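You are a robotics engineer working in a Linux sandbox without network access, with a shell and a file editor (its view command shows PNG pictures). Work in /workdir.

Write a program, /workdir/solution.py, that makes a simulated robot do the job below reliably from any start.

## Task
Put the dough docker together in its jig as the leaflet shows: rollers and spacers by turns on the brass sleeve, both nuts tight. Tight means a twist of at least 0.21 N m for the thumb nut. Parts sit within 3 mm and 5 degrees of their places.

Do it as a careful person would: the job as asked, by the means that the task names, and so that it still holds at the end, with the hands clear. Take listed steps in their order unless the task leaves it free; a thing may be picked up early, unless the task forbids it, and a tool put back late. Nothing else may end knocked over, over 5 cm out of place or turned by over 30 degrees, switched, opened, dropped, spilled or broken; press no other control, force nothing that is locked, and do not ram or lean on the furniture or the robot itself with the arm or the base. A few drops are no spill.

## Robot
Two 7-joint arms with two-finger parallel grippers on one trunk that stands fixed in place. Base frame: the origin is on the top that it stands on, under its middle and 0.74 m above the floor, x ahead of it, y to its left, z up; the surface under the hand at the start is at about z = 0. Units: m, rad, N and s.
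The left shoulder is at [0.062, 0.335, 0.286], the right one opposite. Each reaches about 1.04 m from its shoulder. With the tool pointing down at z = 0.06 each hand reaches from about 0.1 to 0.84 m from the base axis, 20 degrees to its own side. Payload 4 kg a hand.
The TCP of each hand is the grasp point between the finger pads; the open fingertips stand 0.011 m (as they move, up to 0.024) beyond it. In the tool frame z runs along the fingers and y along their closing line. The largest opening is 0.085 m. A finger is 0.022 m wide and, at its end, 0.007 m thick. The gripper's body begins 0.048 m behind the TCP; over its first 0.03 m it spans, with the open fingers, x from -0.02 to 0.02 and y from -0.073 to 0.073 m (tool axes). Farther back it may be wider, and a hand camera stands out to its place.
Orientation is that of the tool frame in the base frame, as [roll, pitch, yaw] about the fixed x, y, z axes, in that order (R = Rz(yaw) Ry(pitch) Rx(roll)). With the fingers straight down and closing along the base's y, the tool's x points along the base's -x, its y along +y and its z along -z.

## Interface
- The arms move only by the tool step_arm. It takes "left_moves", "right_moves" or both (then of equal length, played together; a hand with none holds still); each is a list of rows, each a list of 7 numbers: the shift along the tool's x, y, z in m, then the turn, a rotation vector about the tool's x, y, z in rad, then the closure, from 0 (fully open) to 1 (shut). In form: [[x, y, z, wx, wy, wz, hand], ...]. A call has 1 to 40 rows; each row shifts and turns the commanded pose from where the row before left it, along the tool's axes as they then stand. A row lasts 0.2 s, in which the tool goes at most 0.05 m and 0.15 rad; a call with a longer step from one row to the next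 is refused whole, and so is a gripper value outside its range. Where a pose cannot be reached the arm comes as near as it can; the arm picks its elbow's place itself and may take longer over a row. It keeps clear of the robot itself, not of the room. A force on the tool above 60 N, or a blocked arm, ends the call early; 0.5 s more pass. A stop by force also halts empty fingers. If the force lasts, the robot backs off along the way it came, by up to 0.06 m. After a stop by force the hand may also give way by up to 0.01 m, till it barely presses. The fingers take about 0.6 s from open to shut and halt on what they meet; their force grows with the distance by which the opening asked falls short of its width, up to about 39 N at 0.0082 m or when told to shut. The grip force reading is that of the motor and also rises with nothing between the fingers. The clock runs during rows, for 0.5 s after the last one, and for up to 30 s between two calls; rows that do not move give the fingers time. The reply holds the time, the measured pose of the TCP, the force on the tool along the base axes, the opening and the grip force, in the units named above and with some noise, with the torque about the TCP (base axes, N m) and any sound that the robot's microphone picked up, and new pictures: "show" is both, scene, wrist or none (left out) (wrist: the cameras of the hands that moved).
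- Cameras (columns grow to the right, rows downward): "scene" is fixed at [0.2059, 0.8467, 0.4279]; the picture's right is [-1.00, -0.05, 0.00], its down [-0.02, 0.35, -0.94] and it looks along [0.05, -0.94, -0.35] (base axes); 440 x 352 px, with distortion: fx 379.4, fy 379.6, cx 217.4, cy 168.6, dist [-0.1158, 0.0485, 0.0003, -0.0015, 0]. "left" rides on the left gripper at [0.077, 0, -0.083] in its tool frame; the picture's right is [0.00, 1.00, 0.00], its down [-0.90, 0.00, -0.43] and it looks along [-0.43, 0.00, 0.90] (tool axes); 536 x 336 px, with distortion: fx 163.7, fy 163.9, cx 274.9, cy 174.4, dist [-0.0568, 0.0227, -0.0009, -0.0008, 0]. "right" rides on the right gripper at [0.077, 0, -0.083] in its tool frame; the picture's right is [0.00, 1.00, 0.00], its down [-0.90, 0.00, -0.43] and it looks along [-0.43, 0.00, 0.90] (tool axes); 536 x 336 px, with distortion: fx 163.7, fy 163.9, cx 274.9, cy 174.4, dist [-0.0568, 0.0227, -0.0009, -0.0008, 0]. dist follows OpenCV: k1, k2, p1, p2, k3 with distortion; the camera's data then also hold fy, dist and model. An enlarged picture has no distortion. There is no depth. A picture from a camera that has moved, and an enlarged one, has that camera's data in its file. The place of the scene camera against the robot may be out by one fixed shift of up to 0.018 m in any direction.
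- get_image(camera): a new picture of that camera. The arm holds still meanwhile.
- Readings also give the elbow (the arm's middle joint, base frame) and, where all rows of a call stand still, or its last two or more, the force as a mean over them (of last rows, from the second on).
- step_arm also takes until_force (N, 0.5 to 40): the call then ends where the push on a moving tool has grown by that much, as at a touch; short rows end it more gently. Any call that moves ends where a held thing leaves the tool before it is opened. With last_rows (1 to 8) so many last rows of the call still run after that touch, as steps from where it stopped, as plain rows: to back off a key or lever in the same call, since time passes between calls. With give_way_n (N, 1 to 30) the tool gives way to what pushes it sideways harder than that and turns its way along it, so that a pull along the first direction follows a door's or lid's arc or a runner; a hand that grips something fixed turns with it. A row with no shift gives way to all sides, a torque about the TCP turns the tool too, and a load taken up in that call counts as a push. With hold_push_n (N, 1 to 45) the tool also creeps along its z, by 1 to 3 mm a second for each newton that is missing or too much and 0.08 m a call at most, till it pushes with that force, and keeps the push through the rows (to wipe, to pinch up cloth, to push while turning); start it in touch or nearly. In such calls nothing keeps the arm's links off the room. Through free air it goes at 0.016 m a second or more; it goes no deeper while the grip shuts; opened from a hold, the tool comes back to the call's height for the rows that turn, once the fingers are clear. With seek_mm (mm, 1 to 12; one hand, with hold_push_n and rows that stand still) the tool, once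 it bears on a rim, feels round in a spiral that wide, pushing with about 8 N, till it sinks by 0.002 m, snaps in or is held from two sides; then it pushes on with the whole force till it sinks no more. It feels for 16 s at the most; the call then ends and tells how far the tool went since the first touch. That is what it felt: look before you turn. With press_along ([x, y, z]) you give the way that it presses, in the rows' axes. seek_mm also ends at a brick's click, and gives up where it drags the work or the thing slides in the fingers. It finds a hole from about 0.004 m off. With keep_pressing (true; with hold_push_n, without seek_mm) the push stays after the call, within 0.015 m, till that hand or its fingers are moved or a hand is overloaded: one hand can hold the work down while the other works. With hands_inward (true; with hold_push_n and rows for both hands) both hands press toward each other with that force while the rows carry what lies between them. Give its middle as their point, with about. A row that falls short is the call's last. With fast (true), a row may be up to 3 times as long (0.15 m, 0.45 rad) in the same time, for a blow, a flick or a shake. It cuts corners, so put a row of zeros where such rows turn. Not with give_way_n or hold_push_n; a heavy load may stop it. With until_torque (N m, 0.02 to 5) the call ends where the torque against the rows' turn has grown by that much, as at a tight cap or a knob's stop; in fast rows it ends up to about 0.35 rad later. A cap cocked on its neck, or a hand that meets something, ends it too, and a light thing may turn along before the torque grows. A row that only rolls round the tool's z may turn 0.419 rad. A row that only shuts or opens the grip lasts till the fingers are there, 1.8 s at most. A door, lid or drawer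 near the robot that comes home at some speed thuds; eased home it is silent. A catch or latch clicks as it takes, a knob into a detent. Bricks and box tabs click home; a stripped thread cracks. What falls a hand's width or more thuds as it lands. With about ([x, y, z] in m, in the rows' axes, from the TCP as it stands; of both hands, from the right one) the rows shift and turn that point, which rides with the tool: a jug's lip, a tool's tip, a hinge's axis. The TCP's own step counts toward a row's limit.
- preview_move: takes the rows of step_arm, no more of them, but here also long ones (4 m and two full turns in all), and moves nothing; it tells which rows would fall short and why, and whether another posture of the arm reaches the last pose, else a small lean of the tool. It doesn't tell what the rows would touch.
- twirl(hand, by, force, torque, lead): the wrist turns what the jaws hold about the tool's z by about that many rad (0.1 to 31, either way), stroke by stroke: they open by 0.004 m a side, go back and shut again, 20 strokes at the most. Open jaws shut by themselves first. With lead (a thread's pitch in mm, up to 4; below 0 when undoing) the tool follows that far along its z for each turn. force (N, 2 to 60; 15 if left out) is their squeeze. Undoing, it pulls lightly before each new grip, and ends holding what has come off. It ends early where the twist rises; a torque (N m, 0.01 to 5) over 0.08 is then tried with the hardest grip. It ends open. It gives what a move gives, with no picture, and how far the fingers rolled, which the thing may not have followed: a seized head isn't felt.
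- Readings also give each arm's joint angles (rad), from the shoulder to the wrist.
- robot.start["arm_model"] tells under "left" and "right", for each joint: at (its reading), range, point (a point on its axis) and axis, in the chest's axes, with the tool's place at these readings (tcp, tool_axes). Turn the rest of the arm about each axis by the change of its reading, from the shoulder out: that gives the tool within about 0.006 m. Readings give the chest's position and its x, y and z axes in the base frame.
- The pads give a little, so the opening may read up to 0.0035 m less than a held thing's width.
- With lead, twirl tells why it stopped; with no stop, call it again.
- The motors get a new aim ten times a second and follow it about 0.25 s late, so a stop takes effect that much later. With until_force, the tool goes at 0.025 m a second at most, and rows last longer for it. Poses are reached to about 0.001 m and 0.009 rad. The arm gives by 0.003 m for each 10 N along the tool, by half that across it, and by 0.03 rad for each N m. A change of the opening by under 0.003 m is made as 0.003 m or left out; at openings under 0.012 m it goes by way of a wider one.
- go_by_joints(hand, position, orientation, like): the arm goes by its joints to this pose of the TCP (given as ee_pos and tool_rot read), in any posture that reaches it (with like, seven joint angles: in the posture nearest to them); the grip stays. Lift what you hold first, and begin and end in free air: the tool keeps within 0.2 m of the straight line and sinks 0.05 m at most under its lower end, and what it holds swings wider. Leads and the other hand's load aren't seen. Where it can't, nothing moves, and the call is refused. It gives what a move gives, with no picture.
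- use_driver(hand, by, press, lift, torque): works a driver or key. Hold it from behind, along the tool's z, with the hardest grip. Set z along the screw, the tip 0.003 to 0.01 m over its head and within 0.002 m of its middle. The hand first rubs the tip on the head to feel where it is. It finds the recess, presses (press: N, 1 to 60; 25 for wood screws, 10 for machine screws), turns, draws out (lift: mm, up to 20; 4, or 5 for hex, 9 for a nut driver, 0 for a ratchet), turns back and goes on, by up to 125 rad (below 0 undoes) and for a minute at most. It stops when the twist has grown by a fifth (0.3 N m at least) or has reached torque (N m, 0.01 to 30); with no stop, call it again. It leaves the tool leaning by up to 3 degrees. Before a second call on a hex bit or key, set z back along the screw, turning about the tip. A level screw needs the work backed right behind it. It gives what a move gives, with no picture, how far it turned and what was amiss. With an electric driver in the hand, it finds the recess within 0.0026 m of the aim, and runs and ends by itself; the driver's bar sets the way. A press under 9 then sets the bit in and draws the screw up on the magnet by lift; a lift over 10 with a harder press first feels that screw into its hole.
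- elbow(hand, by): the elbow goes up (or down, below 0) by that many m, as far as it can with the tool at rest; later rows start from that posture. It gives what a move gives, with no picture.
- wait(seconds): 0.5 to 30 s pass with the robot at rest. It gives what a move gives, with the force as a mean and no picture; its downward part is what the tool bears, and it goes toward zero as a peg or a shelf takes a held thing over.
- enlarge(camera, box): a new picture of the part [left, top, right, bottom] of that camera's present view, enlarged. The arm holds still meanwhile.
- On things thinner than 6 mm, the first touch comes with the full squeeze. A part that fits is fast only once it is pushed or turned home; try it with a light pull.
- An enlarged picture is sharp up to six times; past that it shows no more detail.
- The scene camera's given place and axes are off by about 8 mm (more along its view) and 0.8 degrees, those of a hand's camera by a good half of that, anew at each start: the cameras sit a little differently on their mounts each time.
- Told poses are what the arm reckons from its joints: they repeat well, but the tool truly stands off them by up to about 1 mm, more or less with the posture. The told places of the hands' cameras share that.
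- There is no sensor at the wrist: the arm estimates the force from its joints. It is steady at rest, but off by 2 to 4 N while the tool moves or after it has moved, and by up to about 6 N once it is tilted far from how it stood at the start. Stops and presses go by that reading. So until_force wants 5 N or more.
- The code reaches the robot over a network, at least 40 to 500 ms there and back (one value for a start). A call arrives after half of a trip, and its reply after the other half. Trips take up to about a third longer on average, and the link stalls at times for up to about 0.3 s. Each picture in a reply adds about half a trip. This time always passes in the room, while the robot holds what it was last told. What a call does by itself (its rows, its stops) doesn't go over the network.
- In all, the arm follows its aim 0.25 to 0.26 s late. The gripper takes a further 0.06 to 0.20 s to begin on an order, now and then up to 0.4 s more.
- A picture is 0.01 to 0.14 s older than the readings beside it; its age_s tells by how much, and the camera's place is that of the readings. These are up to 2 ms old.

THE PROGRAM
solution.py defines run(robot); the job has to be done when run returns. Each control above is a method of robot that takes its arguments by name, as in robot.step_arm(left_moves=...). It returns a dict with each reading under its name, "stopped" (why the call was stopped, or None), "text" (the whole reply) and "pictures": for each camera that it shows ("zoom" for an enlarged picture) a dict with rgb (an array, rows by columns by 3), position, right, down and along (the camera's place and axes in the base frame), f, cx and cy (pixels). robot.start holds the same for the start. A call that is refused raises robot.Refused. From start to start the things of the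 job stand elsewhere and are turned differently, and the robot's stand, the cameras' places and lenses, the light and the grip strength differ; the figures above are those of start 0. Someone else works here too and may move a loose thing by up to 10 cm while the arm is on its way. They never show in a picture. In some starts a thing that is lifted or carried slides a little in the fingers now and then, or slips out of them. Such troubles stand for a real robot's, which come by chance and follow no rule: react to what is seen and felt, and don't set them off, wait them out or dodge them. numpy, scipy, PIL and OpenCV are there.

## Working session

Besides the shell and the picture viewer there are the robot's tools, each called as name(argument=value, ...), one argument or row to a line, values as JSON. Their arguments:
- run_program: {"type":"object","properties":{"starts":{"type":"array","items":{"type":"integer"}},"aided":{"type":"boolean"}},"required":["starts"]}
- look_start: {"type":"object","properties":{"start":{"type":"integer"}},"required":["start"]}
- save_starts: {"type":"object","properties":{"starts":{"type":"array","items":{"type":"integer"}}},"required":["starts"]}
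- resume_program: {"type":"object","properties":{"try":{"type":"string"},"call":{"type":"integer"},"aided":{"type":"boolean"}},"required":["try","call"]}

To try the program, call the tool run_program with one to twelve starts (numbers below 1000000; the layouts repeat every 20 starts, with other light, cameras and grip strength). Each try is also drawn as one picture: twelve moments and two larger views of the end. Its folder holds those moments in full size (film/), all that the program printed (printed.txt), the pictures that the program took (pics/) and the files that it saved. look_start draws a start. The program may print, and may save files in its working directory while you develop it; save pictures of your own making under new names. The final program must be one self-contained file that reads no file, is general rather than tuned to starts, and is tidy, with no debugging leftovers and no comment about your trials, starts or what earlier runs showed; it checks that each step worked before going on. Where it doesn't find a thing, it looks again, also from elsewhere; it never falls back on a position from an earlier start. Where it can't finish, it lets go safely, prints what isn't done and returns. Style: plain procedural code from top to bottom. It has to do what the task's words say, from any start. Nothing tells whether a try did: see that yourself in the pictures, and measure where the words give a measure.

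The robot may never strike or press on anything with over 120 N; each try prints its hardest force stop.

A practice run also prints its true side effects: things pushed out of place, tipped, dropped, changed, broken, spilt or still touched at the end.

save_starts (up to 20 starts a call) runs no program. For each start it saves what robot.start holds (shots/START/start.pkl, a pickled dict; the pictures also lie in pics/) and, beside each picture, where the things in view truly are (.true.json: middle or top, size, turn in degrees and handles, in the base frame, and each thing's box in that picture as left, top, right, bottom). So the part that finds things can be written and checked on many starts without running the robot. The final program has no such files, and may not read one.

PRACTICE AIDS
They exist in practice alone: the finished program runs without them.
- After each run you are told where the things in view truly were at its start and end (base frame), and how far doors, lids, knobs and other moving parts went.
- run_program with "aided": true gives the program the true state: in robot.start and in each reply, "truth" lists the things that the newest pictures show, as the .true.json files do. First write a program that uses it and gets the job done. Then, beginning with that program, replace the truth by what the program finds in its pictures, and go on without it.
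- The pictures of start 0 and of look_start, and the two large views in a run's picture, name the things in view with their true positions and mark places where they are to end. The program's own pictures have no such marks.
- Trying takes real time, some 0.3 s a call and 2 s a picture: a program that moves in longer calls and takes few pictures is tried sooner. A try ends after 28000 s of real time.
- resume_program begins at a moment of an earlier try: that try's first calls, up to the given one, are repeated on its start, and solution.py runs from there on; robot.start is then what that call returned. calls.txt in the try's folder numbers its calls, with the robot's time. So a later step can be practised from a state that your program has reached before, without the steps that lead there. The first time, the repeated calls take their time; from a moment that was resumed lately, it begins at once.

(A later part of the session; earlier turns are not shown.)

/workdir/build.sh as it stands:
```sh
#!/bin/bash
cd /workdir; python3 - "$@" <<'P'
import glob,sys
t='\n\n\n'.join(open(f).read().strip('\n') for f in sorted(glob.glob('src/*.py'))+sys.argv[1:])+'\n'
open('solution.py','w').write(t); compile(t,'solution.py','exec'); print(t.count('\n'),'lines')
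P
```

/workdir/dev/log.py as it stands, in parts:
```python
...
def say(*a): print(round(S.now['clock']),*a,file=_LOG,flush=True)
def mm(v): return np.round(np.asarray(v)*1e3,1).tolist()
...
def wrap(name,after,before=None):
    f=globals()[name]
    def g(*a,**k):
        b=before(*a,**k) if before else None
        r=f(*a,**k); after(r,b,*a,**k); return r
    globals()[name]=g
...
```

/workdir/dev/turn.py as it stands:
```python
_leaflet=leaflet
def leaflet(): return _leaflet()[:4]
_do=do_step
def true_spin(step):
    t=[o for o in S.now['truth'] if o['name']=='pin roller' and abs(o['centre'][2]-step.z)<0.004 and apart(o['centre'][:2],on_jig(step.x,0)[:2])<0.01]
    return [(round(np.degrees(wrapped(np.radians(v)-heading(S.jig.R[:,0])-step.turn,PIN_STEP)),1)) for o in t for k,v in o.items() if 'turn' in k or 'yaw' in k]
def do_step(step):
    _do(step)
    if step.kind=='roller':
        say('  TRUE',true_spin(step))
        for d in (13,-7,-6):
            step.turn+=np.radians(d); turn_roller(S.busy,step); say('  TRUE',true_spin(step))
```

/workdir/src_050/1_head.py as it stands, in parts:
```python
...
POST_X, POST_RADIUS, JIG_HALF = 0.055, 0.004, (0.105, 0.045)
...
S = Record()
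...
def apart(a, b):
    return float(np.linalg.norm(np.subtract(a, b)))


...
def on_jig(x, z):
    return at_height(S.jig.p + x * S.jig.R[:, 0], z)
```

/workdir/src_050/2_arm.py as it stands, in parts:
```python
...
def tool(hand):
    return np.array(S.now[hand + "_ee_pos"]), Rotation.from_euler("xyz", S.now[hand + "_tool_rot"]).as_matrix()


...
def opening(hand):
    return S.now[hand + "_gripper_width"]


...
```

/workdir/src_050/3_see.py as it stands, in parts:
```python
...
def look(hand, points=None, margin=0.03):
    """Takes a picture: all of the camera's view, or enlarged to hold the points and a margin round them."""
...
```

run_program(
  starts=[242,245,248,251,253,254,256,259,241,244,247,246],
)

```text
start 242: the program ran to its end; ended at 1226 s after 542 calls; force stops 0; side effects: none; picture: runs/050_start242/film.png
truly, at the start (base frame, m): brass sleeve middle [0.453, -0.248, 0.054], turned -88.0 degrees; wooden grip middle [0.206, -0.198, 0.046], turned 123.0 degrees; pin roller middle [0.251, 0.271, 0.005], turned 111.0 degrees; pin roller middle [0.223, 0.081, 0.005], turned 26.0 degrees; pin roller middle [0.292, 0.178, 0.005], turned -111.0 degrees; pin roller middle [0.379, 0.107, 0.005], turned 85.0 degrees; pin roller middle [0.47, 0.169, 0.005], turned -18.0 degrees; green spacer middle [0.243, 0.007, 0.005], turned 89.0 degrees; green spacer middle [0.225, -0.14, 0.005], turned -18.0 degrees; green spacer middle [0.2, -0.085, 0.005], turned 131.0 degrees; green spacer middle [0.274, -0.089, 0.005], turned -126.0 degrees; side plate middle [0.375, -0.296, 0.021], turned -88.0 degrees; thumb nut middle [0.313, -0.202, 0.015], turned 138.0 degrees; docker frame middle [0.36, -0.06, 0.069], turned -90.0 degrees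; docker leaflet middle [0.641, 0.226, 0.133], turned -90.0 degrees; blue parts board middle [0.375, -0.296, 0.015], turned -88.0 degrees
truly, at the end (base frame, m): brass sleeve middle [0.361, -0.005, 0.063], turned -67.0 degrees; wooden grip middle [0.359, -0.116, 0.063], turned 118.0 degrees; pin roller middle [0.36, -0.005, 0.101], turned 90.0 degrees; pin roller middle [0.36, -0.004, 0.042], turned 43.0 degrees; pin roller middle [0.36, -0.004, 0.062], turned 179.0 degrees; pin roller middle [0.36, -0.005, 0.022], turned 58.0 degrees; pin roller middle [0.36, -0.005, 0.081], turned -45.0 degrees; green spacer middle [0.36, -0.005, 0.052], turned 119.0 degrees; green spacer middle [0.36, -0.005, 0.071], turned 13.0 degrees; green spacer middle [0.36, -0.005, 0.091], turned 162.0 degrees; green spacer middle [0.36, -0.005, 0.032], turned -119.0 degrees; side plate middle [0.36, -0.06, 0.111], turned -90.0 degrees; thumb nut middle [0.361, -0.005, 0.121], turned 130.0 degrees; thumb nut middle [0.359, -0.115, 0.121], turned -49.0 degrees; docker frame middle [0.36, -0.06, 0.069], turned -91.0 degrees; blue parts board middle [0.375, -0.296, 0.015], turned -88.0 degrees

start 245: the program ran to its end; ended at 1353 s after 618 calls; force stops 0; side effects: none; picture: runs/050_start245/film.png
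truly, at the start (base frame, m): brass sleeve middle [0.406, -0.265, 0.054], turned -91.0 degrees; wooden grip middle [0.143, -0.418, 0.013], turned 96.0 degrees; pin roller middle [0.204, 0.258, 0.005], turned 168.0 degrees; pin roller middle [0.106, 0.073, 0.005], turned -69.0 degrees; pin roller middle [0.399, 0.329, 0.005], turned -149.0 degrees; pin roller middle [0.446, -0.001, 0.005], turned -60.0 degrees; pin roller middle [0.325, 0.19, 0.005], turned -46.0 degrees; green spacer middle [0.355, 0.07, 0.005], turned -149.0 degrees; green spacer middle [0.218, 0.13, 0.005], turned -128.0 degrees; green spacer middle [0.127, -0.07, 0.005], turned 113.0 degrees; green spacer middle [0.191, -0.047, 0.005], turned -139.0 degrees; side plate middle [0.326, -0.309, 0.021], turned -91.0 degrees; thumb nut middle [0.154, -0.2, 0.007], turned -63.0 degrees; thumb nut middle [0.216, -0.326, 0.015], turned -101.0 degrees; almond ring middle [0.445, -0.492, 0.011], turned -90.0 degrees; blue parts board middle [0.326, -0.309, 0.015], turned -91.0 degrees
truly, at the end (base frame, m): brass sleeve middle [0.31, -0.005, 0.063], turned -63.0 degrees; wooden grip middle [0.311, -0.115, 0.063], turned 159.0 degrees; pin roller middle [0.31, -0.004, 0.081], turned 138.0 degrees; pin roller middle [0.309, -0.004, 0.042], turned -104.0 degrees; pin roller middle [0.309, -0.004, 0.101], turned -147.0 degrees; pin roller middle [0.309, -0.005, 0.022], turned -101.0 degrees; pin roller middle [0.309, -0.004, 0.062], turned -59.0 degrees; green spacer middle [0.31, -0.005, 0.032], turned -140.0 degrees; green spacer middle [0.309, -0.004, 0.091], turned -143.0 degrees; green spacer middle [0.309, -0.004, 0.052], turned 44.0 degrees; green spacer middle [0.309, -0.005, 0.071], turned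 -146.0 degrees; side plate middle [0.311, -0.06, 0.111], turned -89.0 degrees; thumb nut middle [0.31, -0.005, 0.121], turned -62.0 degrees; thumb nut middle [0.311, -0.115, 0.121], turned -114.0 degrees; docker frame middle [0.31, -0.06, 0.069], turned -89.0 degrees; chocolate figure seven middle [0.185, -0.771, 0.037], turned -90.0 degrees

start 248: the program ran to its end; ended at 1228 s after 540 calls; force stops 0; side effects: none; picture: runs/050_start248/film.png
truly, at the start (base frame, m): brass sleeve middle [0.473, -0.234, 0.054], turned -81.0 degrees; wooden grip middle [0.456, -0.354, 0.054], turned -75.0 degrees; pin roller middle [0.201, 0.231, 0.005], turned 140.0 degrees; pin roller middle [0.229, 0.102, 0.005], turned -89.0 degrees; pin roller middle [0.473, 0.253, 0.005], turned -38.0 degrees; pin roller middle [0.352, 0.163, 0.005], turned -28.0 degrees; pin roller middle [0.489, 0.089, 0.005], turned 167.0 degrees; green spacer middle [0.249, 0.008, 0.005], turned -78.0 degrees; green spacer middle [0.154, -0.003, 0.005], turned -87.0 degrees; green spacer middle [0.296, -0.02, 0.005], turned 101.0 degrees; green spacer middle [0.172, -0.119, 0.005], turned 119.0 degrees; side plate middle [0.401, -0.291, 0.021], turned -81.0 degrees; thumb nut middle [0.343, -0.251, 0.015], turned 30.0 degrees; thumb nut middle [0.184, -0.329, 0.007], turned -59.0 degrees; docker leaflet middle [0.666, 0.169, 0.133], turned -87.0 degrees; docker frame middle [0.36, -0.06, 0.069], turned -90.0 degrees
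truly, at the end (base frame, m): brass sleeve middle [0.361, -0.005, 0.063], turned -66.0 degrees; wooden grip middle [0.36, -0.115, 0.063], turned -26.0 degrees; pin roller middle [0.36, -0.005, 0.081], turned 105.0 degrees; pin roller middle [0.36, -0.005, 0.042], turned -16.0 degrees; pin roller middle [0.36, -0.006, 0.101], turned -61.0 degrees; pin roller middle [0.36, -0.005, 0.062], turned -60.0 degrees; pin roller middle [0.36, -0.005, 0.022], turned 151.0 degrees; green spacer middle [0.36, -0.005, 0.052], turned -49.0 degrees; green spacer middle [0.36, -0.005, 0.032], turned 112.0 degrees; side plate middle [0.361, -0.061, 0.111], turned -90.0 degrees; thumb nut middle [0.361, -0.006, 0.121], turned 57.0 degrees; thumb nut middle [0.36, -0.115, 0.121], turned -55.0 degrees; docker frame middle [0.36, -0.061, 0.069], turned -91.0 degrees; chocolate figure seven middle [0.235, -0.771, 0.037], turned -90.0 degrees; chocolate star topper middle [0.265, -0.675, 0.039], turned -90.0 degrees; chocolate figure two middle [0.235, -0.83, 0.037], turned -90.0 degrees

start 251: the program ran to its end; ended at 1221 s after 560 calls; force stops 0; side effects: none; picture: runs/050_start251/film.png
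truly, at the start (base frame, m): brass sleeve middle [0.393, -0.246, 0.054], turned -86.0 degrees; wooden grip middle [0.418, 0.025, 0.046], turned 83.0 degrees; pin roller middle [0.075, 0.118, 0.005], turned 54.0 degrees; pin roller middle [0.218, 0.084, 0.005], turned 106.0 degrees; pin roller middle [0.209, 0.223, 0.005], turned 41.0 degrees; pin roller middle [0.355, 0.085, 0.005], turned -92.0 degrees; pin roller middle [0.429, 0.175, 0.005], turned 139.0 degrees; green spacer middle [0.185, 0.014, 0.005], turned -128.0 degrees; green spacer middle [0.221, -0.065, 0.005], turned 168.0 degrees; green spacer middle [0.153, -0.079, 0.005], turned -17.0 degrees; green spacer middle [0.157, -0.133, 0.005], turned 23.0 degrees; side plate middle [0.316, -0.296, 0.021], turned -86.0 degrees; thumb nut middle [0.206, -0.266, 0.015], turned 174.0 degrees; thumb nut middle [0.256, -0.361, 0.015], turned -120.0 degrees; docker leaflet middle [0.611, 0.161, 0.133], turned -92.0 degrees; blue parts board middle [0.316, -0.296, 0.015], turned -86.0 degrees
truly, at the end (base frame, m): brass sleeve middle [0.31, -0.006, 0.063], turned -70.0 degrees; wooden grip middle [0.311, -0.116, 0.063], turned 80.0 degrees; pin roller middle [0.309, -0.005, 0.081], turned 16.0 degrees; pin roller middle [0.309, -0.005, 0.042], turned 105.0 degrees; pin roller middle [0.309, -0.006, 0.101], turned 32.0 degrees; pin roller middle [0.309, -0.006, 0.022], turned -120.0 degrees; pin roller middle [0.309, -0.005, 0.062], turned 122.0 degrees; green spacer middle [0.309, -0.006, 0.091], turned -158.0 degrees; green spacer middle [0.309, -0.005, 0.032], turned 160.0 degrees; side plate middle [0.31, -0.06, 0.111], turned -89.0 degrees; thumb nut middle [0.31, -0.005, 0.121], turned 173.0 degrees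; thumb nut middle [0.311, -0.115, 0.121], turned -124.0 degrees; docker frame middle [0.31, -0.06, 0.069], turned -89.0 degrees; blue parts board middle [0.316, -0.296, 0.015], turned -86.0 degrees; chocolate figure seven middle [0.185, -0.771, 0.037], turned -90.0 degrees; chocolate star topper middle [0.215, -0.675, 0.039], turned -90.0 degrees

start 253: the program ran to its end; ended at 1578 s after 592 calls; force stops 0; side effects: none; picture: runs/050_start253/film.png
truly, at the start (base frame, m): brass sleeve middle [0.45, -0.3, 0.054], turned -90.0 degrees; wooden grip middle [0.25, -0.496, 0.027], turned 179.0 degrees; pin roller middle [0.196, 0.173, 0.005], turned 106.0 degrees; pin roller middle [0.119, -0.026, 0.005], turned -95.0 degrees; pin roller middle [0.405, 0.265, 0.005], turned 140.0 degrees; pin roller middle [0.328, 0.077, 0.005], turned -77.0 degrees; pin roller middle [0.458, 0.07, 0.005], turned -47.0 degrees; green spacer middle [0.189, 0.022, 0.005], turned 67.0 degrees; green spacer middle [0.216, -0.064, 0.005], turned 160.0 degrees; green spacer middle [0.275, -0.041, 0.005], turned -55.0 degrees; green spacer middle [0.143, -0.222, 0.005], turned -143.0 degrees; side plate middle [0.37, -0.345, 0.021], turned -90.0 degrees; thumb nut middle [0.25, -0.185, 0.007], turned -131.0 degrees; thumb nut middle [0.311, -0.4, 0.015], turned 87.0 degrees; docker leaflet middle [0.648, 0.036, 0.133], turned -88.0 degrees; blue parts board middle [0.37, -0.345, 0.015], turned -90.0 degrees
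truly, at the end (base frame, m): brass sleeve middle [0.361, -0.054, 0.063], turned -80.0 degrees; wooden grip middle [0.36, -0.164, 0.063], turned 17.0 degrees; pin roller middle [0.36, -0.054, 0.081], turned 74.0 degrees; pin roller middle [0.36, -0.054, 0.062], turned -61.0 degrees; pin roller middle [0.36, -0.054, 0.101], turned 89.0 degrees; pin roller middle [0.36, -0.055, 0.022], turned -91.0 degrees; pin roller middle [0.36, -0.054, 0.042], turned -48.0 degrees; green spacer middle [0.36, -0.054, 0.071], turned 77.0 degrees; green spacer middle [0.36, -0.054, 0.052], turned -178.0 degrees; green spacer middle [0.361, -0.054, 0.032], turned -34.0 degrees; side plate middle [0.36, -0.109, 0.111], turned -90.0 degrees; thumb nut middle [0.361, -0.054, 0.121], turned -69.0 degrees; thumb nut middle [0.36, -0.164, 0.121], turned 141.0 degrees; docker frame middle [0.36, -0.109, 0.069], turned -91.0 degrees; blue parts board middle [0.37, -0.345, 0.015], turned -90.0 degrees; docker leaflet middle [0.648, 0.036, 0.133], turned -88.0 degrees

start 254: the program ran to its end; ended at 1215 s after 569 calls; force stops 0; side effects: none; picture: runs/050_start254/film.png
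truly, at the start (base frame, m): brass sleeve middle [0.499, 0.29, 0.054], turned -92.0 degrees; wooden grip middle [0.244, 0.453, 0.046], turned 179.0 degrees; pin roller middle [0.066, 0.735, 0.005], turned -27.0 degrees; pin roller middle [0.09, 0.6, 0.005], turned 46.0 degrees; pin roller middle [0.248, 0.733, 0.005], turned 1.0 degrees; pin roller middle [0.32, 0.644, 0.005], turned -44.0 degrees; pin roller middle [0.454, 0.676, 0.005], turned 23.0 degrees; green spacer middle [0.164, 0.601, 0.005], turned -35.0 degrees; green spacer middle [0.27, 0.506, 0.005], turned -171.0 degrees; green spacer middle [0.198, 0.395, 0.005], turned -139.0 degrees; green spacer middle [0.184, 0.463, 0.005], turned -66.0 degrees; side plate middle [0.417, 0.248, 0.021], turned -92.0 degrees; thumb nut middle [0.297, 0.352, 0.011], turned 76.0 degrees; thumb nut middle [0.311, 0.175, 0.015], turned 33.0 degrees; almond ring middle [0.302, 0.025, 0.011], turned -90.0 degrees; almond ring middle [0.302, 0.025, 0.011], turned -90.0 degrees
truly, at the end (base frame, m): wooden grip middle [0.36, 0.435, 0.063], turned 155.0 degrees; pin roller middle [0.359, 0.546, 0.101], turned -90.0 degrees; pin roller middle [0.359, 0.546, 0.081], turned -75.0 degrees; pin roller middle [0.359, 0.545, 0.062], turned -30.0 degrees; pin roller middle [0.359, 0.545, 0.022], turned -61.0 degrees; pin roller middle [0.36, 0.546, 0.042], turned 18.0 degrees; green spacer middle [0.359, 0.546, 0.091], turned -80.0 degrees; green spacer middle [0.359, 0.546, 0.032], turned 172.0 degrees; green spacer middle [0.36, 0.546, 0.071], turned -102.0 degrees; green spacer middle [0.359, 0.546, 0.052], turned -48.0 degrees; side plate middle [0.36, 0.49, 0.111], turned -90.0 degrees; thumb nut middle [0.36,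 0.545, 0.121], turned -50.0 degrees; thumb nut middle [0.36, 0.435, 0.121], turned 66.0 degrees; docker frame middle [0.36, 0.49, 0.069], turned -90.0 degrees; blue parts board middle [0.417, 0.248, 0.015], turned -92.0 degrees

start 256: the program ran to its end; ended at 1296 s after 568 calls; force stops 0; side effects: none; picture: runs/050_start256/film.png
truly, at the start (base frame, m): brass sleeve middle [0.468, -0.282, 0.054], turned -83.0 degrees; wooden grip middle [0.581, -0.256, 0.046], turned 44.0 degrees; pin roller middle [0.217, 0.178, 0.005], turned -53.0 degrees; pin roller middle [0.281, 0.084, 0.005], turned 103.0 degrees; pin roller middle [0.331, 0.239, 0.005], turned 28.0 degrees; pin roller middle [0.468, -0.026, 0.005], turned -102.0 degrees; pin roller middle [0.432, 0.208, 0.005], turned 3.0 degrees; green spacer middle [0.274, -0.087, 0.005], turned 100.0 degrees; green spacer middle [0.218, -0.09, 0.005], turned -162.0 degrees; green spacer middle [0.23, -0.165, 0.005], turned -146.0 degrees; green spacer middle [0.166, -0.143, 0.005], turned -125.0 degrees; side plate middle [0.394, -0.337, 0.021], turned -83.0 degrees; thumb nut middle [0.275, -0.306, 0.015], turned -169.0 degrees; thumb nut middle [0.143, -0.227, 0.007], turned -110.0 degrees; docker leaflet middle [0.653, 0.093, 0.133], turned -96.0 degrees; blue parts board middle [0.394, -0.337, 0.015], turned -83.0 degrees
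truly, at the end (base frame, m): brass sleeve middle [0.36, -0.055, 0.063], turned -71.0 degrees; wooden grip middle [0.359, -0.165, 0.063], turned 72.0 degrees; pin roller middle [0.36, -0.055, 0.062], turned -90.0 degrees; pin roller middle [0.36, -0.054, 0.042], turned 107.0 degrees; pin roller middle [0.36, -0.055, 0.101], turned 0.0 degrees; pin roller middle [0.359, -0.055, 0.022], turned -87.0 degrees; pin roller middle [0.359, -0.055, 0.081], turned -15.0 degrees; green spacer middle [0.36, -0.055, 0.032], turned 98.0 degrees; green spacer middle [0.36, -0.055, 0.071], turned 177.0 degrees; green spacer middle [0.36, -0.055, 0.052], turned -107.0 degrees; green spacer middle [0.36, -0.055, 0.091], turned -93.0 degrees; side plate middle [0.359, -0.11, 0.111], turned -90.0 degrees; thumb nut middle [0.36, -0.055, 0.121], turned -87.0 degrees; thumb nut middle [0.36, -0.165, 0.121], turned -131.0 degrees; docker frame middle [0.36, -0.11, 0.069], turned -90.0 degrees; blue parts board middle [0.394, -0.337, 0.015], turned -82.0 degrees

start 259: the program ran to its end; ended at 1414 s after 588 calls; force stops 0; side effects: none; picture: runs/050_start259/film.png
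truly, at the start (base frame, m): brass sleeve middle [0.442, -0.304, 0.054], turned -95.0 degrees; wooden grip middle [0.228, -0.195, 0.046], turned -81.0 degrees; pin roller middle [0.107, 0.202, 0.005], turned -104.0 degrees; pin roller middle [0.189, 0.079, 0.005], turned -23.0 degrees; pin roller middle [0.351, 0.227, 0.005], turned 71.0 degrees; pin roller middle [0.356, 0.071, 0.005], turned -8.0 degrees; pin roller middle [0.453, 0.072, 0.005], turned -70.0 degrees; green spacer middle [0.264, 0.057, 0.005], turned -149.0 degrees; green spacer middle [0.21, -0.074, 0.005], turned 26.0 degrees; green spacer middle [0.119, -0.066, 0.005], turned 22.0 degrees; green spacer middle [0.159, -0.2, 0.005], turned -175.0 degrees; side plate middle [0.358, -0.342, 0.021], turned -95.0 degrees; thumb nut middle [0.052, -0.198, 0.007], turned 150.0 degrees; thumb nut middle [0.134, -0.367, 0.007], turned -70.0 degrees; docker leaflet middle [0.617, 0.077, 0.133], turned -87.0 degrees; blue parts board middle [0.358, -0.342, 0.015], turned -95.0 degrees
truly, at the end (base frame, m): brass sleeve middle [0.311, -0.055, 0.063], turned -93.0 degrees; wooden grip middle [0.309, -0.166, 0.063], turned -120.0 degrees; pin roller middle [0.31, -0.056, 0.101], turned 178.0 degrees; pin roller middle [0.311, -0.055, 0.042], turned 46.0 degrees; pin roller middle [0.31, -0.056, 0.081], turned 43.0 degrees; pin roller middle [0.31, -0.056, 0.022], turned -30.0 degrees; pin roller middle [0.31, -0.055, 0.062], turned -89.0 degrees; side plate middle [0.311, -0.111, 0.111], turned -91.0 degrees; thumb nut middle [0.311, -0.056, 0.121], turned 159.0 degrees; thumb nut middle [0.309, -0.166, 0.121], turned -134.0 degrees; docker frame middle [0.31, -0.111, 0.069], turned -91.0 degrees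; blue parts board middle [0.358, -0.342, 0.015], turned -95.0 degrees

start 241: the program ran to its end; ended at 1181 s after 563 calls; force stops 0; side effects: none; picture: runs/050_start241/film.png
truly, at the start (base frame, m): brass sleeve middle [0.466, -0.305, 0.054], turned -86.0 degrees; wooden grip middle [0.443, -0.085, 0.046], turned 96.0 degrees; pin roller middle [0.252, 0.247, 0.005], turned 63.0 degrees; pin roller middle [0.218, 0.123, 0.005], turned -97.0 degrees; pin roller middle [0.391, 0.273, 0.005], turned -170.0 degrees; pin roller middle [0.377, 0.091, 0.005], turned 146.0 degrees; pin roller middle [0.489, 0.121, 0.005], turned 152.0 degrees; green spacer middle [0.302, 0.07, 0.005], turned 40.0 degrees; green spacer middle [0.274, -0.067, 0.005], turned -49.0 degrees; green spacer middle [0.263, -0.207, 0.005], turned -161.0 degrees; green spacer middle [0.21, -0.196, 0.005], turned 105.0 degrees; side plate middle [0.389, -0.355, 0.021], turned -86.0 degrees; thumb nut middle [0.321, -0.426, 0.015], turned -31.0 degrees; docker leaflet middle [0.67, 0.112, 0.133], turned -92.0 degrees; blue parts board middle [0.389, -0.355, 0.015], turned -86.0 degrees; docker frame middle [0.36, -0.11, 0.069], turned -90.0 degrees
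truly, at the end (base frame, m): brass sleeve middle [0.36, -0.056, 0.063], turned -77.0 degrees; wooden grip middle [0.361, -0.165, 0.063], turned 89.0 degrees; pin roller middle [0.359, -0.056, 0.081], turned 47.0 degrees; pin roller middle [0.359, -0.056, 0.062], turned -88.0 degrees; pin roller middle [0.359, -0.056, 0.101], turned 152.0 degrees; pin roller middle [0.359, -0.055, 0.042], turned 108.0 degrees; pin roller middle [0.359, -0.056, 0.022], turned 152.0 degrees; green spacer middle [0.359, -0.056, 0.091], turned 30.0 degrees; green spacer middle [0.36, -0.055, 0.032], turned -17.0 degrees; green spacer middle [0.359, -0.056, 0.052], turned -143.0 degrees; green spacer middle [0.359, -0.056, 0.071], turned 133.0 degrees; side plate middle [0.36, -0.11, 0.111], turned -90.0 degrees; thumb nut middle [0.36, -0.056, 0.121], turned 38.0 degrees; thumb nut middle [0.36, -0.166, 0.121], turned 12.0 degrees; docker frame middle [0.36, -0.111, 0.069], turned -90.0 degrees; blue parts board middle [0.389, -0.355, 0.015], turned -86.0 degrees

start 244: the program ran to its end; ended at 1587 s after 740 calls; force stops 0; side effects: none; picture: runs/050_start244/film.png
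truly, at the start (base frame, m): brass sleeve middle [0.312, 0.333, 0.054], turned 48.0 degrees; wooden grip middle [0.388, 0.083, 0.046], turned 119.0 degrees; pin roller middle [0.26, -0.215, 0.005], turned 72.0 degrees; pin roller middle [0.357, -0.119, 0.005], turned 58.0 degrees; pin roller middle [-0.062, -0.076, 0.005], turned 33.0 degrees; pin roller middle [0.101, -0.044, 0.005], turned 126.0 degrees; pin roller middle [0.07, 0.091, 0.005], turned 145.0 degrees; green spacer middle [0.301, 0.051, 0.005], turned 166.0 degrees; green spacer middle [0.272, 0.009, 0.005], turned -40.0 degrees; green spacer middle [0.336, 0.112, 0.005], turned 106.0 degrees; green spacer middle [0.393, -0.006, 0.005], turned -21.0 degrees; side plate middle [0.402, 0.312, 0.021], turned 48.0 degrees; thumb nut middle [0.508, 0.146, 0.007], turned 122.0 degrees; thumb nut middle [0.595, 0.213, 0.007], turned 95.0 degrees; almond ring middle [0.457, 0.521, 0.011], turned 45.0 degrees; ring cake leaflet middle [0.386, 0.703, 0.133], turned 45.0 degrees
truly, at the end (base frame, m): brass sleeve middle [0.208, 0.081, 0.063], turned 46.0 degrees; wooden grip middle [0.286, 0.16, 0.063], turned 158.0 degrees; pin roller middle [0.209, 0.081, 0.081], turned 91.0 degrees; pin roller middle [0.208, 0.08, 0.062], turned 106.0 degrees; pin roller middle [0.209, 0.08, 0.101], turned -73.0 degrees; pin roller middle [0.208, 0.08, 0.042], turned 121.0 degrees; pin roller middle [0.209, 0.08, 0.022], turned 137.0 degrees; green spacer middle [0.209, 0.08, 0.032], turned 173.0 degrees; green spacer middle [0.209, 0.081, 0.071], turned -25.0 degrees; green spacer middle [0.209, 0.08, 0.052], turned 129.0 degrees; side plate middle [0.247, 0.121, 0.111], turned 46.0 degrees; thumb nut middle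 [0.209, 0.081, 0.121], turned 163.0 degrees; thumb nut middle [0.286, 0.159, 0.121], turned 108.0 degrees; docker frame middle [0.247, 0.12, 0.069], turned 46.0 degrees; blue parts board middle [0.402, 0.312, 0.015], turned 48.0 degrees
The grip slipped out of the fingers; looking for it.
The nut slipped out of the fingers; looking for it.
The nut slipped out of the fingers; looking for it.

start 247: the program ran to its end; ended at 1404 s after 558 calls; force stops 0; side effects: none; picture: runs/050_start247/film.png
truly, at the start (base frame, m): brass sleeve middle [0.451, -0.296, 0.054], turned -88.0 degrees; wooden grip middle [0.557, -0.12, 0.046], turned -119.0 degrees; pin roller middle [0.282, 0.149, 0.005], turned 34.0 degrees; pin roller middle [0.25, -0.004, 0.005], turned -42.0 degrees; pin roller middle [0.378, 0.22, 0.005], turned -36.0 degrees; pin roller middle [0.466, 0.016, 0.005], turned -104.0 degrees; pin roller middle [0.406, 0.127, 0.005], turned -100.0 degrees; green spacer middle [0.145, -0.052, 0.005], turned -75.0 degrees; green spacer middle [0.263, -0.14, 0.005], turned 70.0 degrees; green spacer middle [0.206, -0.091, 0.005], turned 164.0 degrees; green spacer middle [0.111, -0.208, 0.005], turned 7.0 degrees; side plate middle [0.372, -0.344, 0.021], turned -88.0 degrees; thumb nut middle [0.322, -0.319, 0.015], turned -22.0 degrees; thumb nut middle [0.299, -0.42, 0.015], turned 125.0 degrees; blue parts board middle [0.372, -0.344, 0.015], turned -88.0 degrees; docker frame middle [0.36, -0.11, 0.069], turned -90.0 degrees
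truly, at the end (base frame, m): brass sleeve middle [0.361, -0.055, 0.063], turned -84.0 degrees; wooden grip middle [0.36, -0.166, 0.063], turned -139.0 degrees; pin roller middle [0.36, -0.055, 0.081], turned -45.0 degrees; pin roller middle [0.361, -0.056, 0.022], turned -3.0 degrees; pin roller middle [0.36, -0.055, 0.101], turned -61.0 degrees; pin roller middle [0.36, -0.055, 0.042], turned -106.0 degrees; pin roller middle [0.36, -0.055, 0.062], turned -121.0 degrees; green spacer middle [0.36, -0.055, 0.071], turned -52.0 degrees; green spacer middle [0.361, -0.055, 0.032], turned 91.0 degrees; green spacer middle [0.361, -0.055, 0.052], turned -169.0 degrees; green spacer middle [0.36, -0.055, 0.091], turned 38.0 degrees; side plate middle [0.36, -0.11, 0.111], turned -91.0 degrees; thumb nut middle [0.361, -0.056, 0.121], turned -29.0 degrees; thumb nut middle [0.359, -0.166, 0.121], turned 114.0 degrees; docker frame middle [0.36, -0.111, 0.069], turned -91.0 degrees; chocolate star topper middle [0.265, -0.725, 0.039], turned -90.0 degrees

start 246: the program ran to its end; ended at 1254 s after 577 calls; force stops 0; side effects: none; picture: runs/050_start246/film.png
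truly, at the start (base frame, m): brass sleeve middle [0.461, -0.277, 0.054], turned -82.0 degrees; wooden grip middle [0.225, -0.206, 0.013], turned 11.0 degrees; pin roller middle [0.154, 0.156, 0.005], turned 177.0 degrees; pin roller middle [0.211, 0.053, 0.005], turned -40.0 degrees; pin roller middle [0.317, 0.227, 0.005], turned -167.0 degrees; pin roller middle [0.318, 0.072, 0.005], turned -179.0 degrees; pin roller middle [0.422, 0.14, 0.005], turned 160.0 degrees; green spacer middle [0.246, -0.063, 0.005], turned -135.0 degrees; green spacer middle [0.149, -0.044, 0.005], turned 108.0 degrees; green spacer middle [0.216, -0.129, 0.005], turned 24.0 degrees; green spacer middle [0.169, -0.209, 0.005], turned -65.0 degrees; side plate middle [0.388, -0.332, 0.021], turned -82.0 degrees; thumb nut middle [0.171, -0.269, 0.007], turned -76.0 degrees; thumb nut middle [0.215, -0.351, 0.007], turned 4.0 degrees; blue parts board middle [0.388, -0.332, 0.015], turned -82.0 degrees; docker leaflet middle [0.613, 0.072, 0.133], turned -86.0 degrees
truly, at the end (base frame, m): brass sleeve middle [0.36, -0.055, 0.063], turned -68.0 degrees; wooden grip middle [0.36, -0.165, 0.063], turned -162.0 degrees; pin roller middle [0.36, -0.055, 0.081], turned 134.0 degrees; pin roller middle [0.36, -0.055, 0.042], turned -18.0 degrees; pin roller middle [0.36, -0.055, 0.101], turned 179.0 degrees; pin roller middle [0.36, -0.055, 0.022], turned 150.0 degrees; pin roller middle [0.36, -0.055, 0.062], turned 119.0 degrees; green spacer middle [0.36, -0.055, 0.032], turned -129.0 degrees; green spacer middle [0.36, -0.055, 0.052], turned 45.0 degrees; green spacer middle [0.36, -0.055, 0.071], turned -48.0 degrees; side plate middle [0.36, -0.11, 0.111], turned -90.0 degrees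; thumb nut middle [0.361, -0.055, 0.121], turned -89.0 degrees; thumb nut middle [0.359, -0.165, 0.121], turned 11.0 degrees; docker frame middle [0.36, -0.11, 0.069], turned -91.0 degrees; blue parts board middle [0.388, -0.332, 0.015], turned -82.0 degrees; chocolate star topper middle [0.265, -0.725, 0.039], turned -90.0 degrees
```

```bash
cd /workdir; for d in runs/050_start*; do echo "== $d: $(cat $d/printed.txt | tr '\n' ' ' | head -c 500)"; done
```

```text
== runs/050_start241: 
== runs/050_start242: 
== runs/050_start244: The grip slipped out of the fingers; looking for it. The nut slipped out of the fingers; looking for it. The nut slipped out of the fingers; looking for it. 
== runs/050_start245: 
== runs/050_start246: 
== runs/050_start247: 
== runs/050_start248: 
== runs/050_start251: 
== runs/050_start253: 
== runs/050_start254: 
== runs/050_start256: 
== runs/050_start259: 
```

```bash
cd /workdir && cmp solution.py solution_050.py && echo same; sed -n '95,215p' runs/050_start245/calls.txt | awk '{printf "%s:%s:%s ", $1,$2,substr($4,1,4)}'; echo; ls runs/050_start245/pics | grep png | sed -n '28,75p' | tr '\n' ' '; cat mont.py | head -20
```

```text
same
95:177.8:step 96:180.4:go_b 97:180.5:prev 98:182.6:step 99:182.7:enla 100:183.1:enla 101:184.5:step 102:190.4:step 103:191.8:step 104:193.3:step 105:193.4:prev 106:194.7:step 107:194.8:enla 108:197.1:step 109:198.7:go_b 110:200.6:step 111:200.7:enla 112:201.4:prev 113:204.0:step 114:204.1:enla 115:205.6:step 116:205.8:enla 117:206.3:prev 118:208.4:step 119:209.8:step 120:211.0:step 121:212.7:step 122:214.3:step 123:216.2:step 124:216.3:prev 125:219.9:step 126:220.1:enla 127:220.5:enla 128:222.1:step 129:226.2:step 130:227.8:step 131:229.3:step 132:231.7:step 133:232.7:go_b 134:232.8:prev 135:234.7:step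 136:234.8:enla 137:235.1:prev 138:236.1:step 139:236.3:enla 140:238.5:step 141:240.9:go_b 142:241.1:prev 143:243.1:step 144:244.3:step 145:246.0:step 146:247.6:step 147:249.3:step 148:250.3:step 149:252.6:step 150:254.4:step 151:254.6:prev 152:257.4:step 153:257.5:enla 154:257.9:prev 155:259.9:step 156:261.2:step 157:262.8:step 158:264.4:step 159:266.1:step 160:267.1:step 161:268.5:step 162:270.4:step 163:270.5:prev 164:272.8:step 165:272.9:enla 166:273.3:prev 167:275.5:step 168:276.8:step 169:278.4:step 170:280.0:step 171:282.3:step 172:283.2:step 173:284.6:step 174:286.4:step 175:288.8:step 176:292.0:go_b 177:293.6:step 178:293.8:enla 179:294.7:prev 180:297.3:step 181:297.4:enla 182:298.7:step 183:298.9:enla 184:299.3:prev 185:300.8:step 186:302.4:step 187:303.6:step 188:305.3:step 189:306.9:step 190:308.5:step 191:310.0:step 192:311.6:step 193:311.9:prev 194:313.9:step 195:314.0:enla 196:315.3:step 197:315.5:enla 198:318.5:step 199:324.0:go_b 200:324.1:enla 201:335.8:go_b 202:335.9:enla 203:336.7:prev 204:339.3:step 205:339.5:enla 206:341.0:step 207:341.1:enla 208:344.0:step 209:349.2:go_b 210:349.3:prev 211:352.2:step 212:352.3:enla 213:353.8:step 214:353.9:enla 215:354.4:prev 
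076_zoom.png 082_zoom.png 088_zoom.png 094_zoom.png 098_zoom.png 102_zoom.png 104_zoom.png 119_zoom.png 120_zoom.png 128_zoom.png 133_zoom.png 136_zoom.png 138_zoom.png 149_zoom.png 150_zoom.png 160_zoom.png 163_zoom.png 179_zoom.png 192_zoom.png 206_zoom.png 210_zoom.png 212_zoom.png 225_zoom.png 227_zoom.png 230_zoom.png 233_zoom.png 236_zoom.png 238_zoom.png 243_zoom.png 246_zoom.png 256_zoom.png 257_zoom.png 267_zoom.png 272_zoom.png 275_zoom.png 277_zoom.png 287_zoom.png 288_zoom.png 299_zoom.png 302_zoom.png 307_zoom.png 311_zoom.png 313_zoom.png 323_zoom.png 324_zoom.png 334_zoom.png 338_zoom.png 342_zoom.png import cv2,sys,numpy as np
# usage: mont.py out cols scale files...
out,cols,sc=sys.argv[1],int(sys.argv[2]),float(sys.argv[3]); I=[cv2.imread(f) for f in sys.argv[4:]]
W=int(max(i.shape[1] for i in I)*sc);H=int(max(i.shape[0] for i in I)*sc)
M=np.zeros((H*((len(I)+cols-1)//cols),W*cols,3),np.uint8)
for k,i in enumerate(I):
    i=cv2.resize(i,None,fx=sc,fy=sc,interpolation=cv2.INTER_AREA if sc<1 else cv2.INTER_CUBIC)[:H,:W]
    cv2.putText(i,sys.argv[4+k].split('/')[-1][:-4],(3,14),0,.45,(0,0,255),1)
    M[k//cols*H:k//cols*H+i.shape[0],k%cols*W:k%cols*W+i.shape[1]]=i
cv2.imwrite(out,M)
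```

```bash
cd /workdir && P=runs/050_start245/pics; python3 mont.py _m.png 2 1.0 $P/160_zoom.png $P/163_zoom.png $P/179_zoom.png $P/192_zoom.png; cat $P/179_zoom.json | head -c 600
```

```text
{"position": [0.3846, 0.0083, 0.2685], "right": [0.1783, -0.9839, -0.0012], "down": [-0.8886, -0.1615, 0.4294], "along": [-0.4227, -0.0754, -0.9031], "f": 647.3, "cx": 271.2, "cy": 185.4, "age_s": 0.046}
```

View /workdir/_m.png

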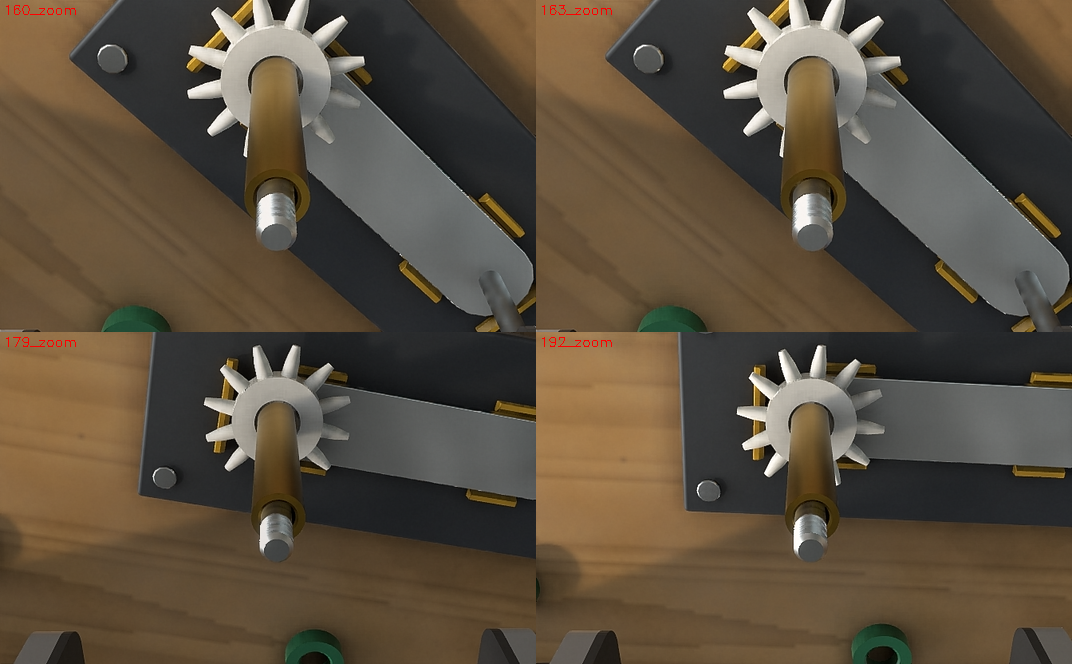

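```bash
cd /workdir && cat >> dev/turn.py <<'P'
def _sf2(r,b,hand,width):
    if abs(width-0.052)<1e-4 or abs(width-0.068)<1e-4 and tool(hand)[0][2]<0.07 and 'spacer' in S.wanted and apart(tool(hand)[0][:2],on_jig(POST_X,0)[:2])<0.03 and hand not in S.held:
        v=look(hand,on_jig(POST_X,0.022),0.035); cv2.imwrite(f"t_{S.now['clock']:06.1f}.jpg",v.rgb[:,:,::-1]); say('      w',opening(hand),[(o['centre'],o['yaw'],o['tilt']) for o in S.now['truth'] if o['name']=='pin roller' and apart(o['centre'][:2],on_jig(POST_X,0)[:2])<0.01],mm(on_jig(POST_X,0)))
wrap('set_fingers',_sf2)
P
sed -i 's/_leaflet()\[:4\]/_leaflet()[:2]/' dev/turn.py; ./build.sh dev/log.py dev/turn.py
```

```text
1862 lines
```

run_program(
  starts=[245],
  aided=true,
)

```text
start 245: the program ran to its end; ended at 271 s after 177 calls; force stops 0; side effects: none; picture: runs/051_start245/film.png
truly, at the start (base frame, m): brass sleeve middle [0.406, -0.265, 0.054], turned -91.0 degrees; wooden grip middle [0.143, -0.418, 0.013], turned 96.0 degrees; pin roller middle [0.204, 0.258, 0.005], turned 168.0 degrees; pin roller middle [0.106, 0.073, 0.005], turned -69.0 degrees; pin roller middle [0.399, 0.329, 0.005], turned -149.0 degrees; pin roller middle [0.446, -0.001, 0.005], turned -60.0 degrees; pin roller middle [0.325, 0.19, 0.005], turned -46.0 degrees; green spacer middle [0.355, 0.07, 0.005], turned -149.0 degrees; green spacer middle [0.218, 0.13, 0.005], turned -128.0 degrees; green spacer middle [0.127, -0.07, 0.005], turned 113.0 degrees; green spacer middle [0.191, -0.047, 0.005], turned -139.0 degrees; side plate middle [0.326, -0.309, 0.021], turned -91.0 degrees; thumb nut middle [0.154, -0.2, 0.007], turned -63.0 degrees; thumb nut middle [0.216, -0.326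, 0.015], turned -101.0 degrees; almond ring middle [0.445, -0.492, 0.011], turned -90.0 degrees; blue parts board middle [0.326, -0.309, 0.015], turned -91.0 degrees
truly, at the end (base frame, m): brass sleeve middle [0.311, -0.006, 0.063], turned -87.0 degrees; wooden grip middle [0.143, -0.418, 0.013], turned 96.0 degrees; pin roller middle [0.204, 0.258, 0.005], turned 168.0 degrees; pin roller middle [0.106, 0.073, 0.005], turned -69.0 degrees; pin roller middle [0.399, 0.329, 0.005], turned -149.0 degrees; pin roller middle [0.311, -0.007, 0.022], turned -87.0 degrees; pin roller middle [0.325, 0.19, 0.005], turned -46.0 degrees; green spacer middle [0.355, 0.07, 0.005], turned -149.0 degrees; green spacer middle [0.218, 0.13, 0.005], turned -128.0 degrees; green spacer middle [0.127, -0.07, 0.005], turned 113.0 degrees; green spacer middle [0.191, -0.047, 0.005], turned -139.0 degrees; side plate middle [0.326, -0.309, 0.021], turned -91.0 degrees; thumb nut middle [0.154, -0.2, 0.007], turned -63.0 degrees; thumb nut middle [0.216, -0.326, 0.015], turned -101.0 degrees; docker frame middle [0.31, -0.061, 0.069], turned -90.0 degrees; chocolate star topper middle [0.215, -0.675, 0.039], turned -90.0 degrees
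```

```bash
cd /workdir && for d in runs/051*; do echo $d; grep -v "parts\|room" $d/log.txt | sed 's/np.float64//g' | cut -c1-160; cat $d/printed.txt; ls $d/t_*; done; cp solution_050.py solution.py
```

```text
runs/051_start245
9 jig [308.4, -60.8, 0.0] 90 0.33
82 calib right [310.3, -60.6, 0.0] [2.86, -1.16, -0.54, 0.17, 0.39, -0.07] 0.79
122 calib left [309.8, -60.3, -0.1] [-1.22, -0.32, 10.31, 0.15, -0.33, 0.66] 0.8
122 STEP 0 sleeve at 122.0
154 examine left sleeve True [406.2, -265.0, 54.0] moved [1.2, 1.8, 4.1] tilt 0 0.92 clutter 661
164   grasp True lean 0 cost 0.05 w 0.0132 41.7
164   high route [-0.1, -0.8, -0.0, 1.1, 0.0, -0.3, -0.3]
172   in hand [-0.5, -0.5, -0.0] [-0.1, 0.1, 0.0] stay/slid 0.83 0.83 w 0.0132
172   post [-0.7, 0.0] [0.71]
180     down to 17.7 off [0.0, -0.4] skew [-0.1, 1.5, -0.0]
184   on post sleeve -0.3 0.68
184 STEP 1 roller at 184.4
195 examine left roller True [445.8, -0.5, 5.0] moved [-0.8, -0.5, -1.3] tilt 0 0.86 clutter 17
205   grasp True lean 6 cost 1.61 w 0.0548 41.4
209   in hand [-0.3, -0.4, 0.0] [0.2, -0.1, -0.2] stay/slid 0.75 0.77 w 0.0548
209   post [0.1, -0.8] [0.91]
215     down to 60.1 off [0.1, 0.2] skew [-0.1, 1.3, 0.1]
224     spun -1.1
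224   on post roller -2.6 0.63
226     spun -1.1
226   TRUE [(-0.5)]
227     spun -14.2
227   TURNING ((1.51), 'lean', 30, 'camup', np.False_, [310.7, -4.5, 42.4]) 0
240     pinched 0.056 19.9 [-1.1, 1.5, -0.8] [310.4, -4.4, 42.0]
240       w 0.056 [([0.31, -0.006, 0.022], -91.0, 0)] [309.8, -6.1, 0.0]
248     spun 0.5
248   TRUE [(0.5)]
250     spun 8.5
250   TURNING ((1.45), 'lean', 30, 'camup', np.False_, [311.1, -4.8, 42.4]) 0
259     pinched 0.0512 3.3 [-1.5, 3.3, 4.1] [310.7, -3.8, 44.2]
259       w 0.0512 [([0.311, -0.007, 0.022], -78.0, 1)] [309.8, -6.1, 0.0]
267     spun -3.4
267   TRUE [(-2.5)]
269     spun 3.4
269   TRUE [(3.5)]
271 END cpu 28
runs/051_start245/t_0240.5.jpg
runs/051_start245/t_0258.9.jpg
```

```bash
cd /workdir && d=runs/051_start245; python3 mont.py _m.png 2 1.0 $d/t_0240.5.jpg $d/t_0258.9.jpg; awk '$2>247 && $2<262' $d/calls.txt; sed -n 1,3p $d/calls.txt; ls $d/*.pkl
```

```text
156 248.4 s step_arm
157 248.5 s enlarge
158 248.8 s preview_move
159 249.9 s step_arm
160 250.0 s enlarge
161 250.4 s preview_move
162 252.8 s step_arm
163 254.0 s step_arm
164 255.7 s step_arm
165 257.3 s step_arm
166 258.9 s step_arm
167 259.1 s enlarge
168 260.4 s step_arm
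1 1.7 s step_arm
2 7.6 s go_by_joints
3 9.2 s go_by_joints
runs/051_start245/dump.pkl
runs/051_start245/state_00.pkl
runs/051_start245/state_01.pkl
```

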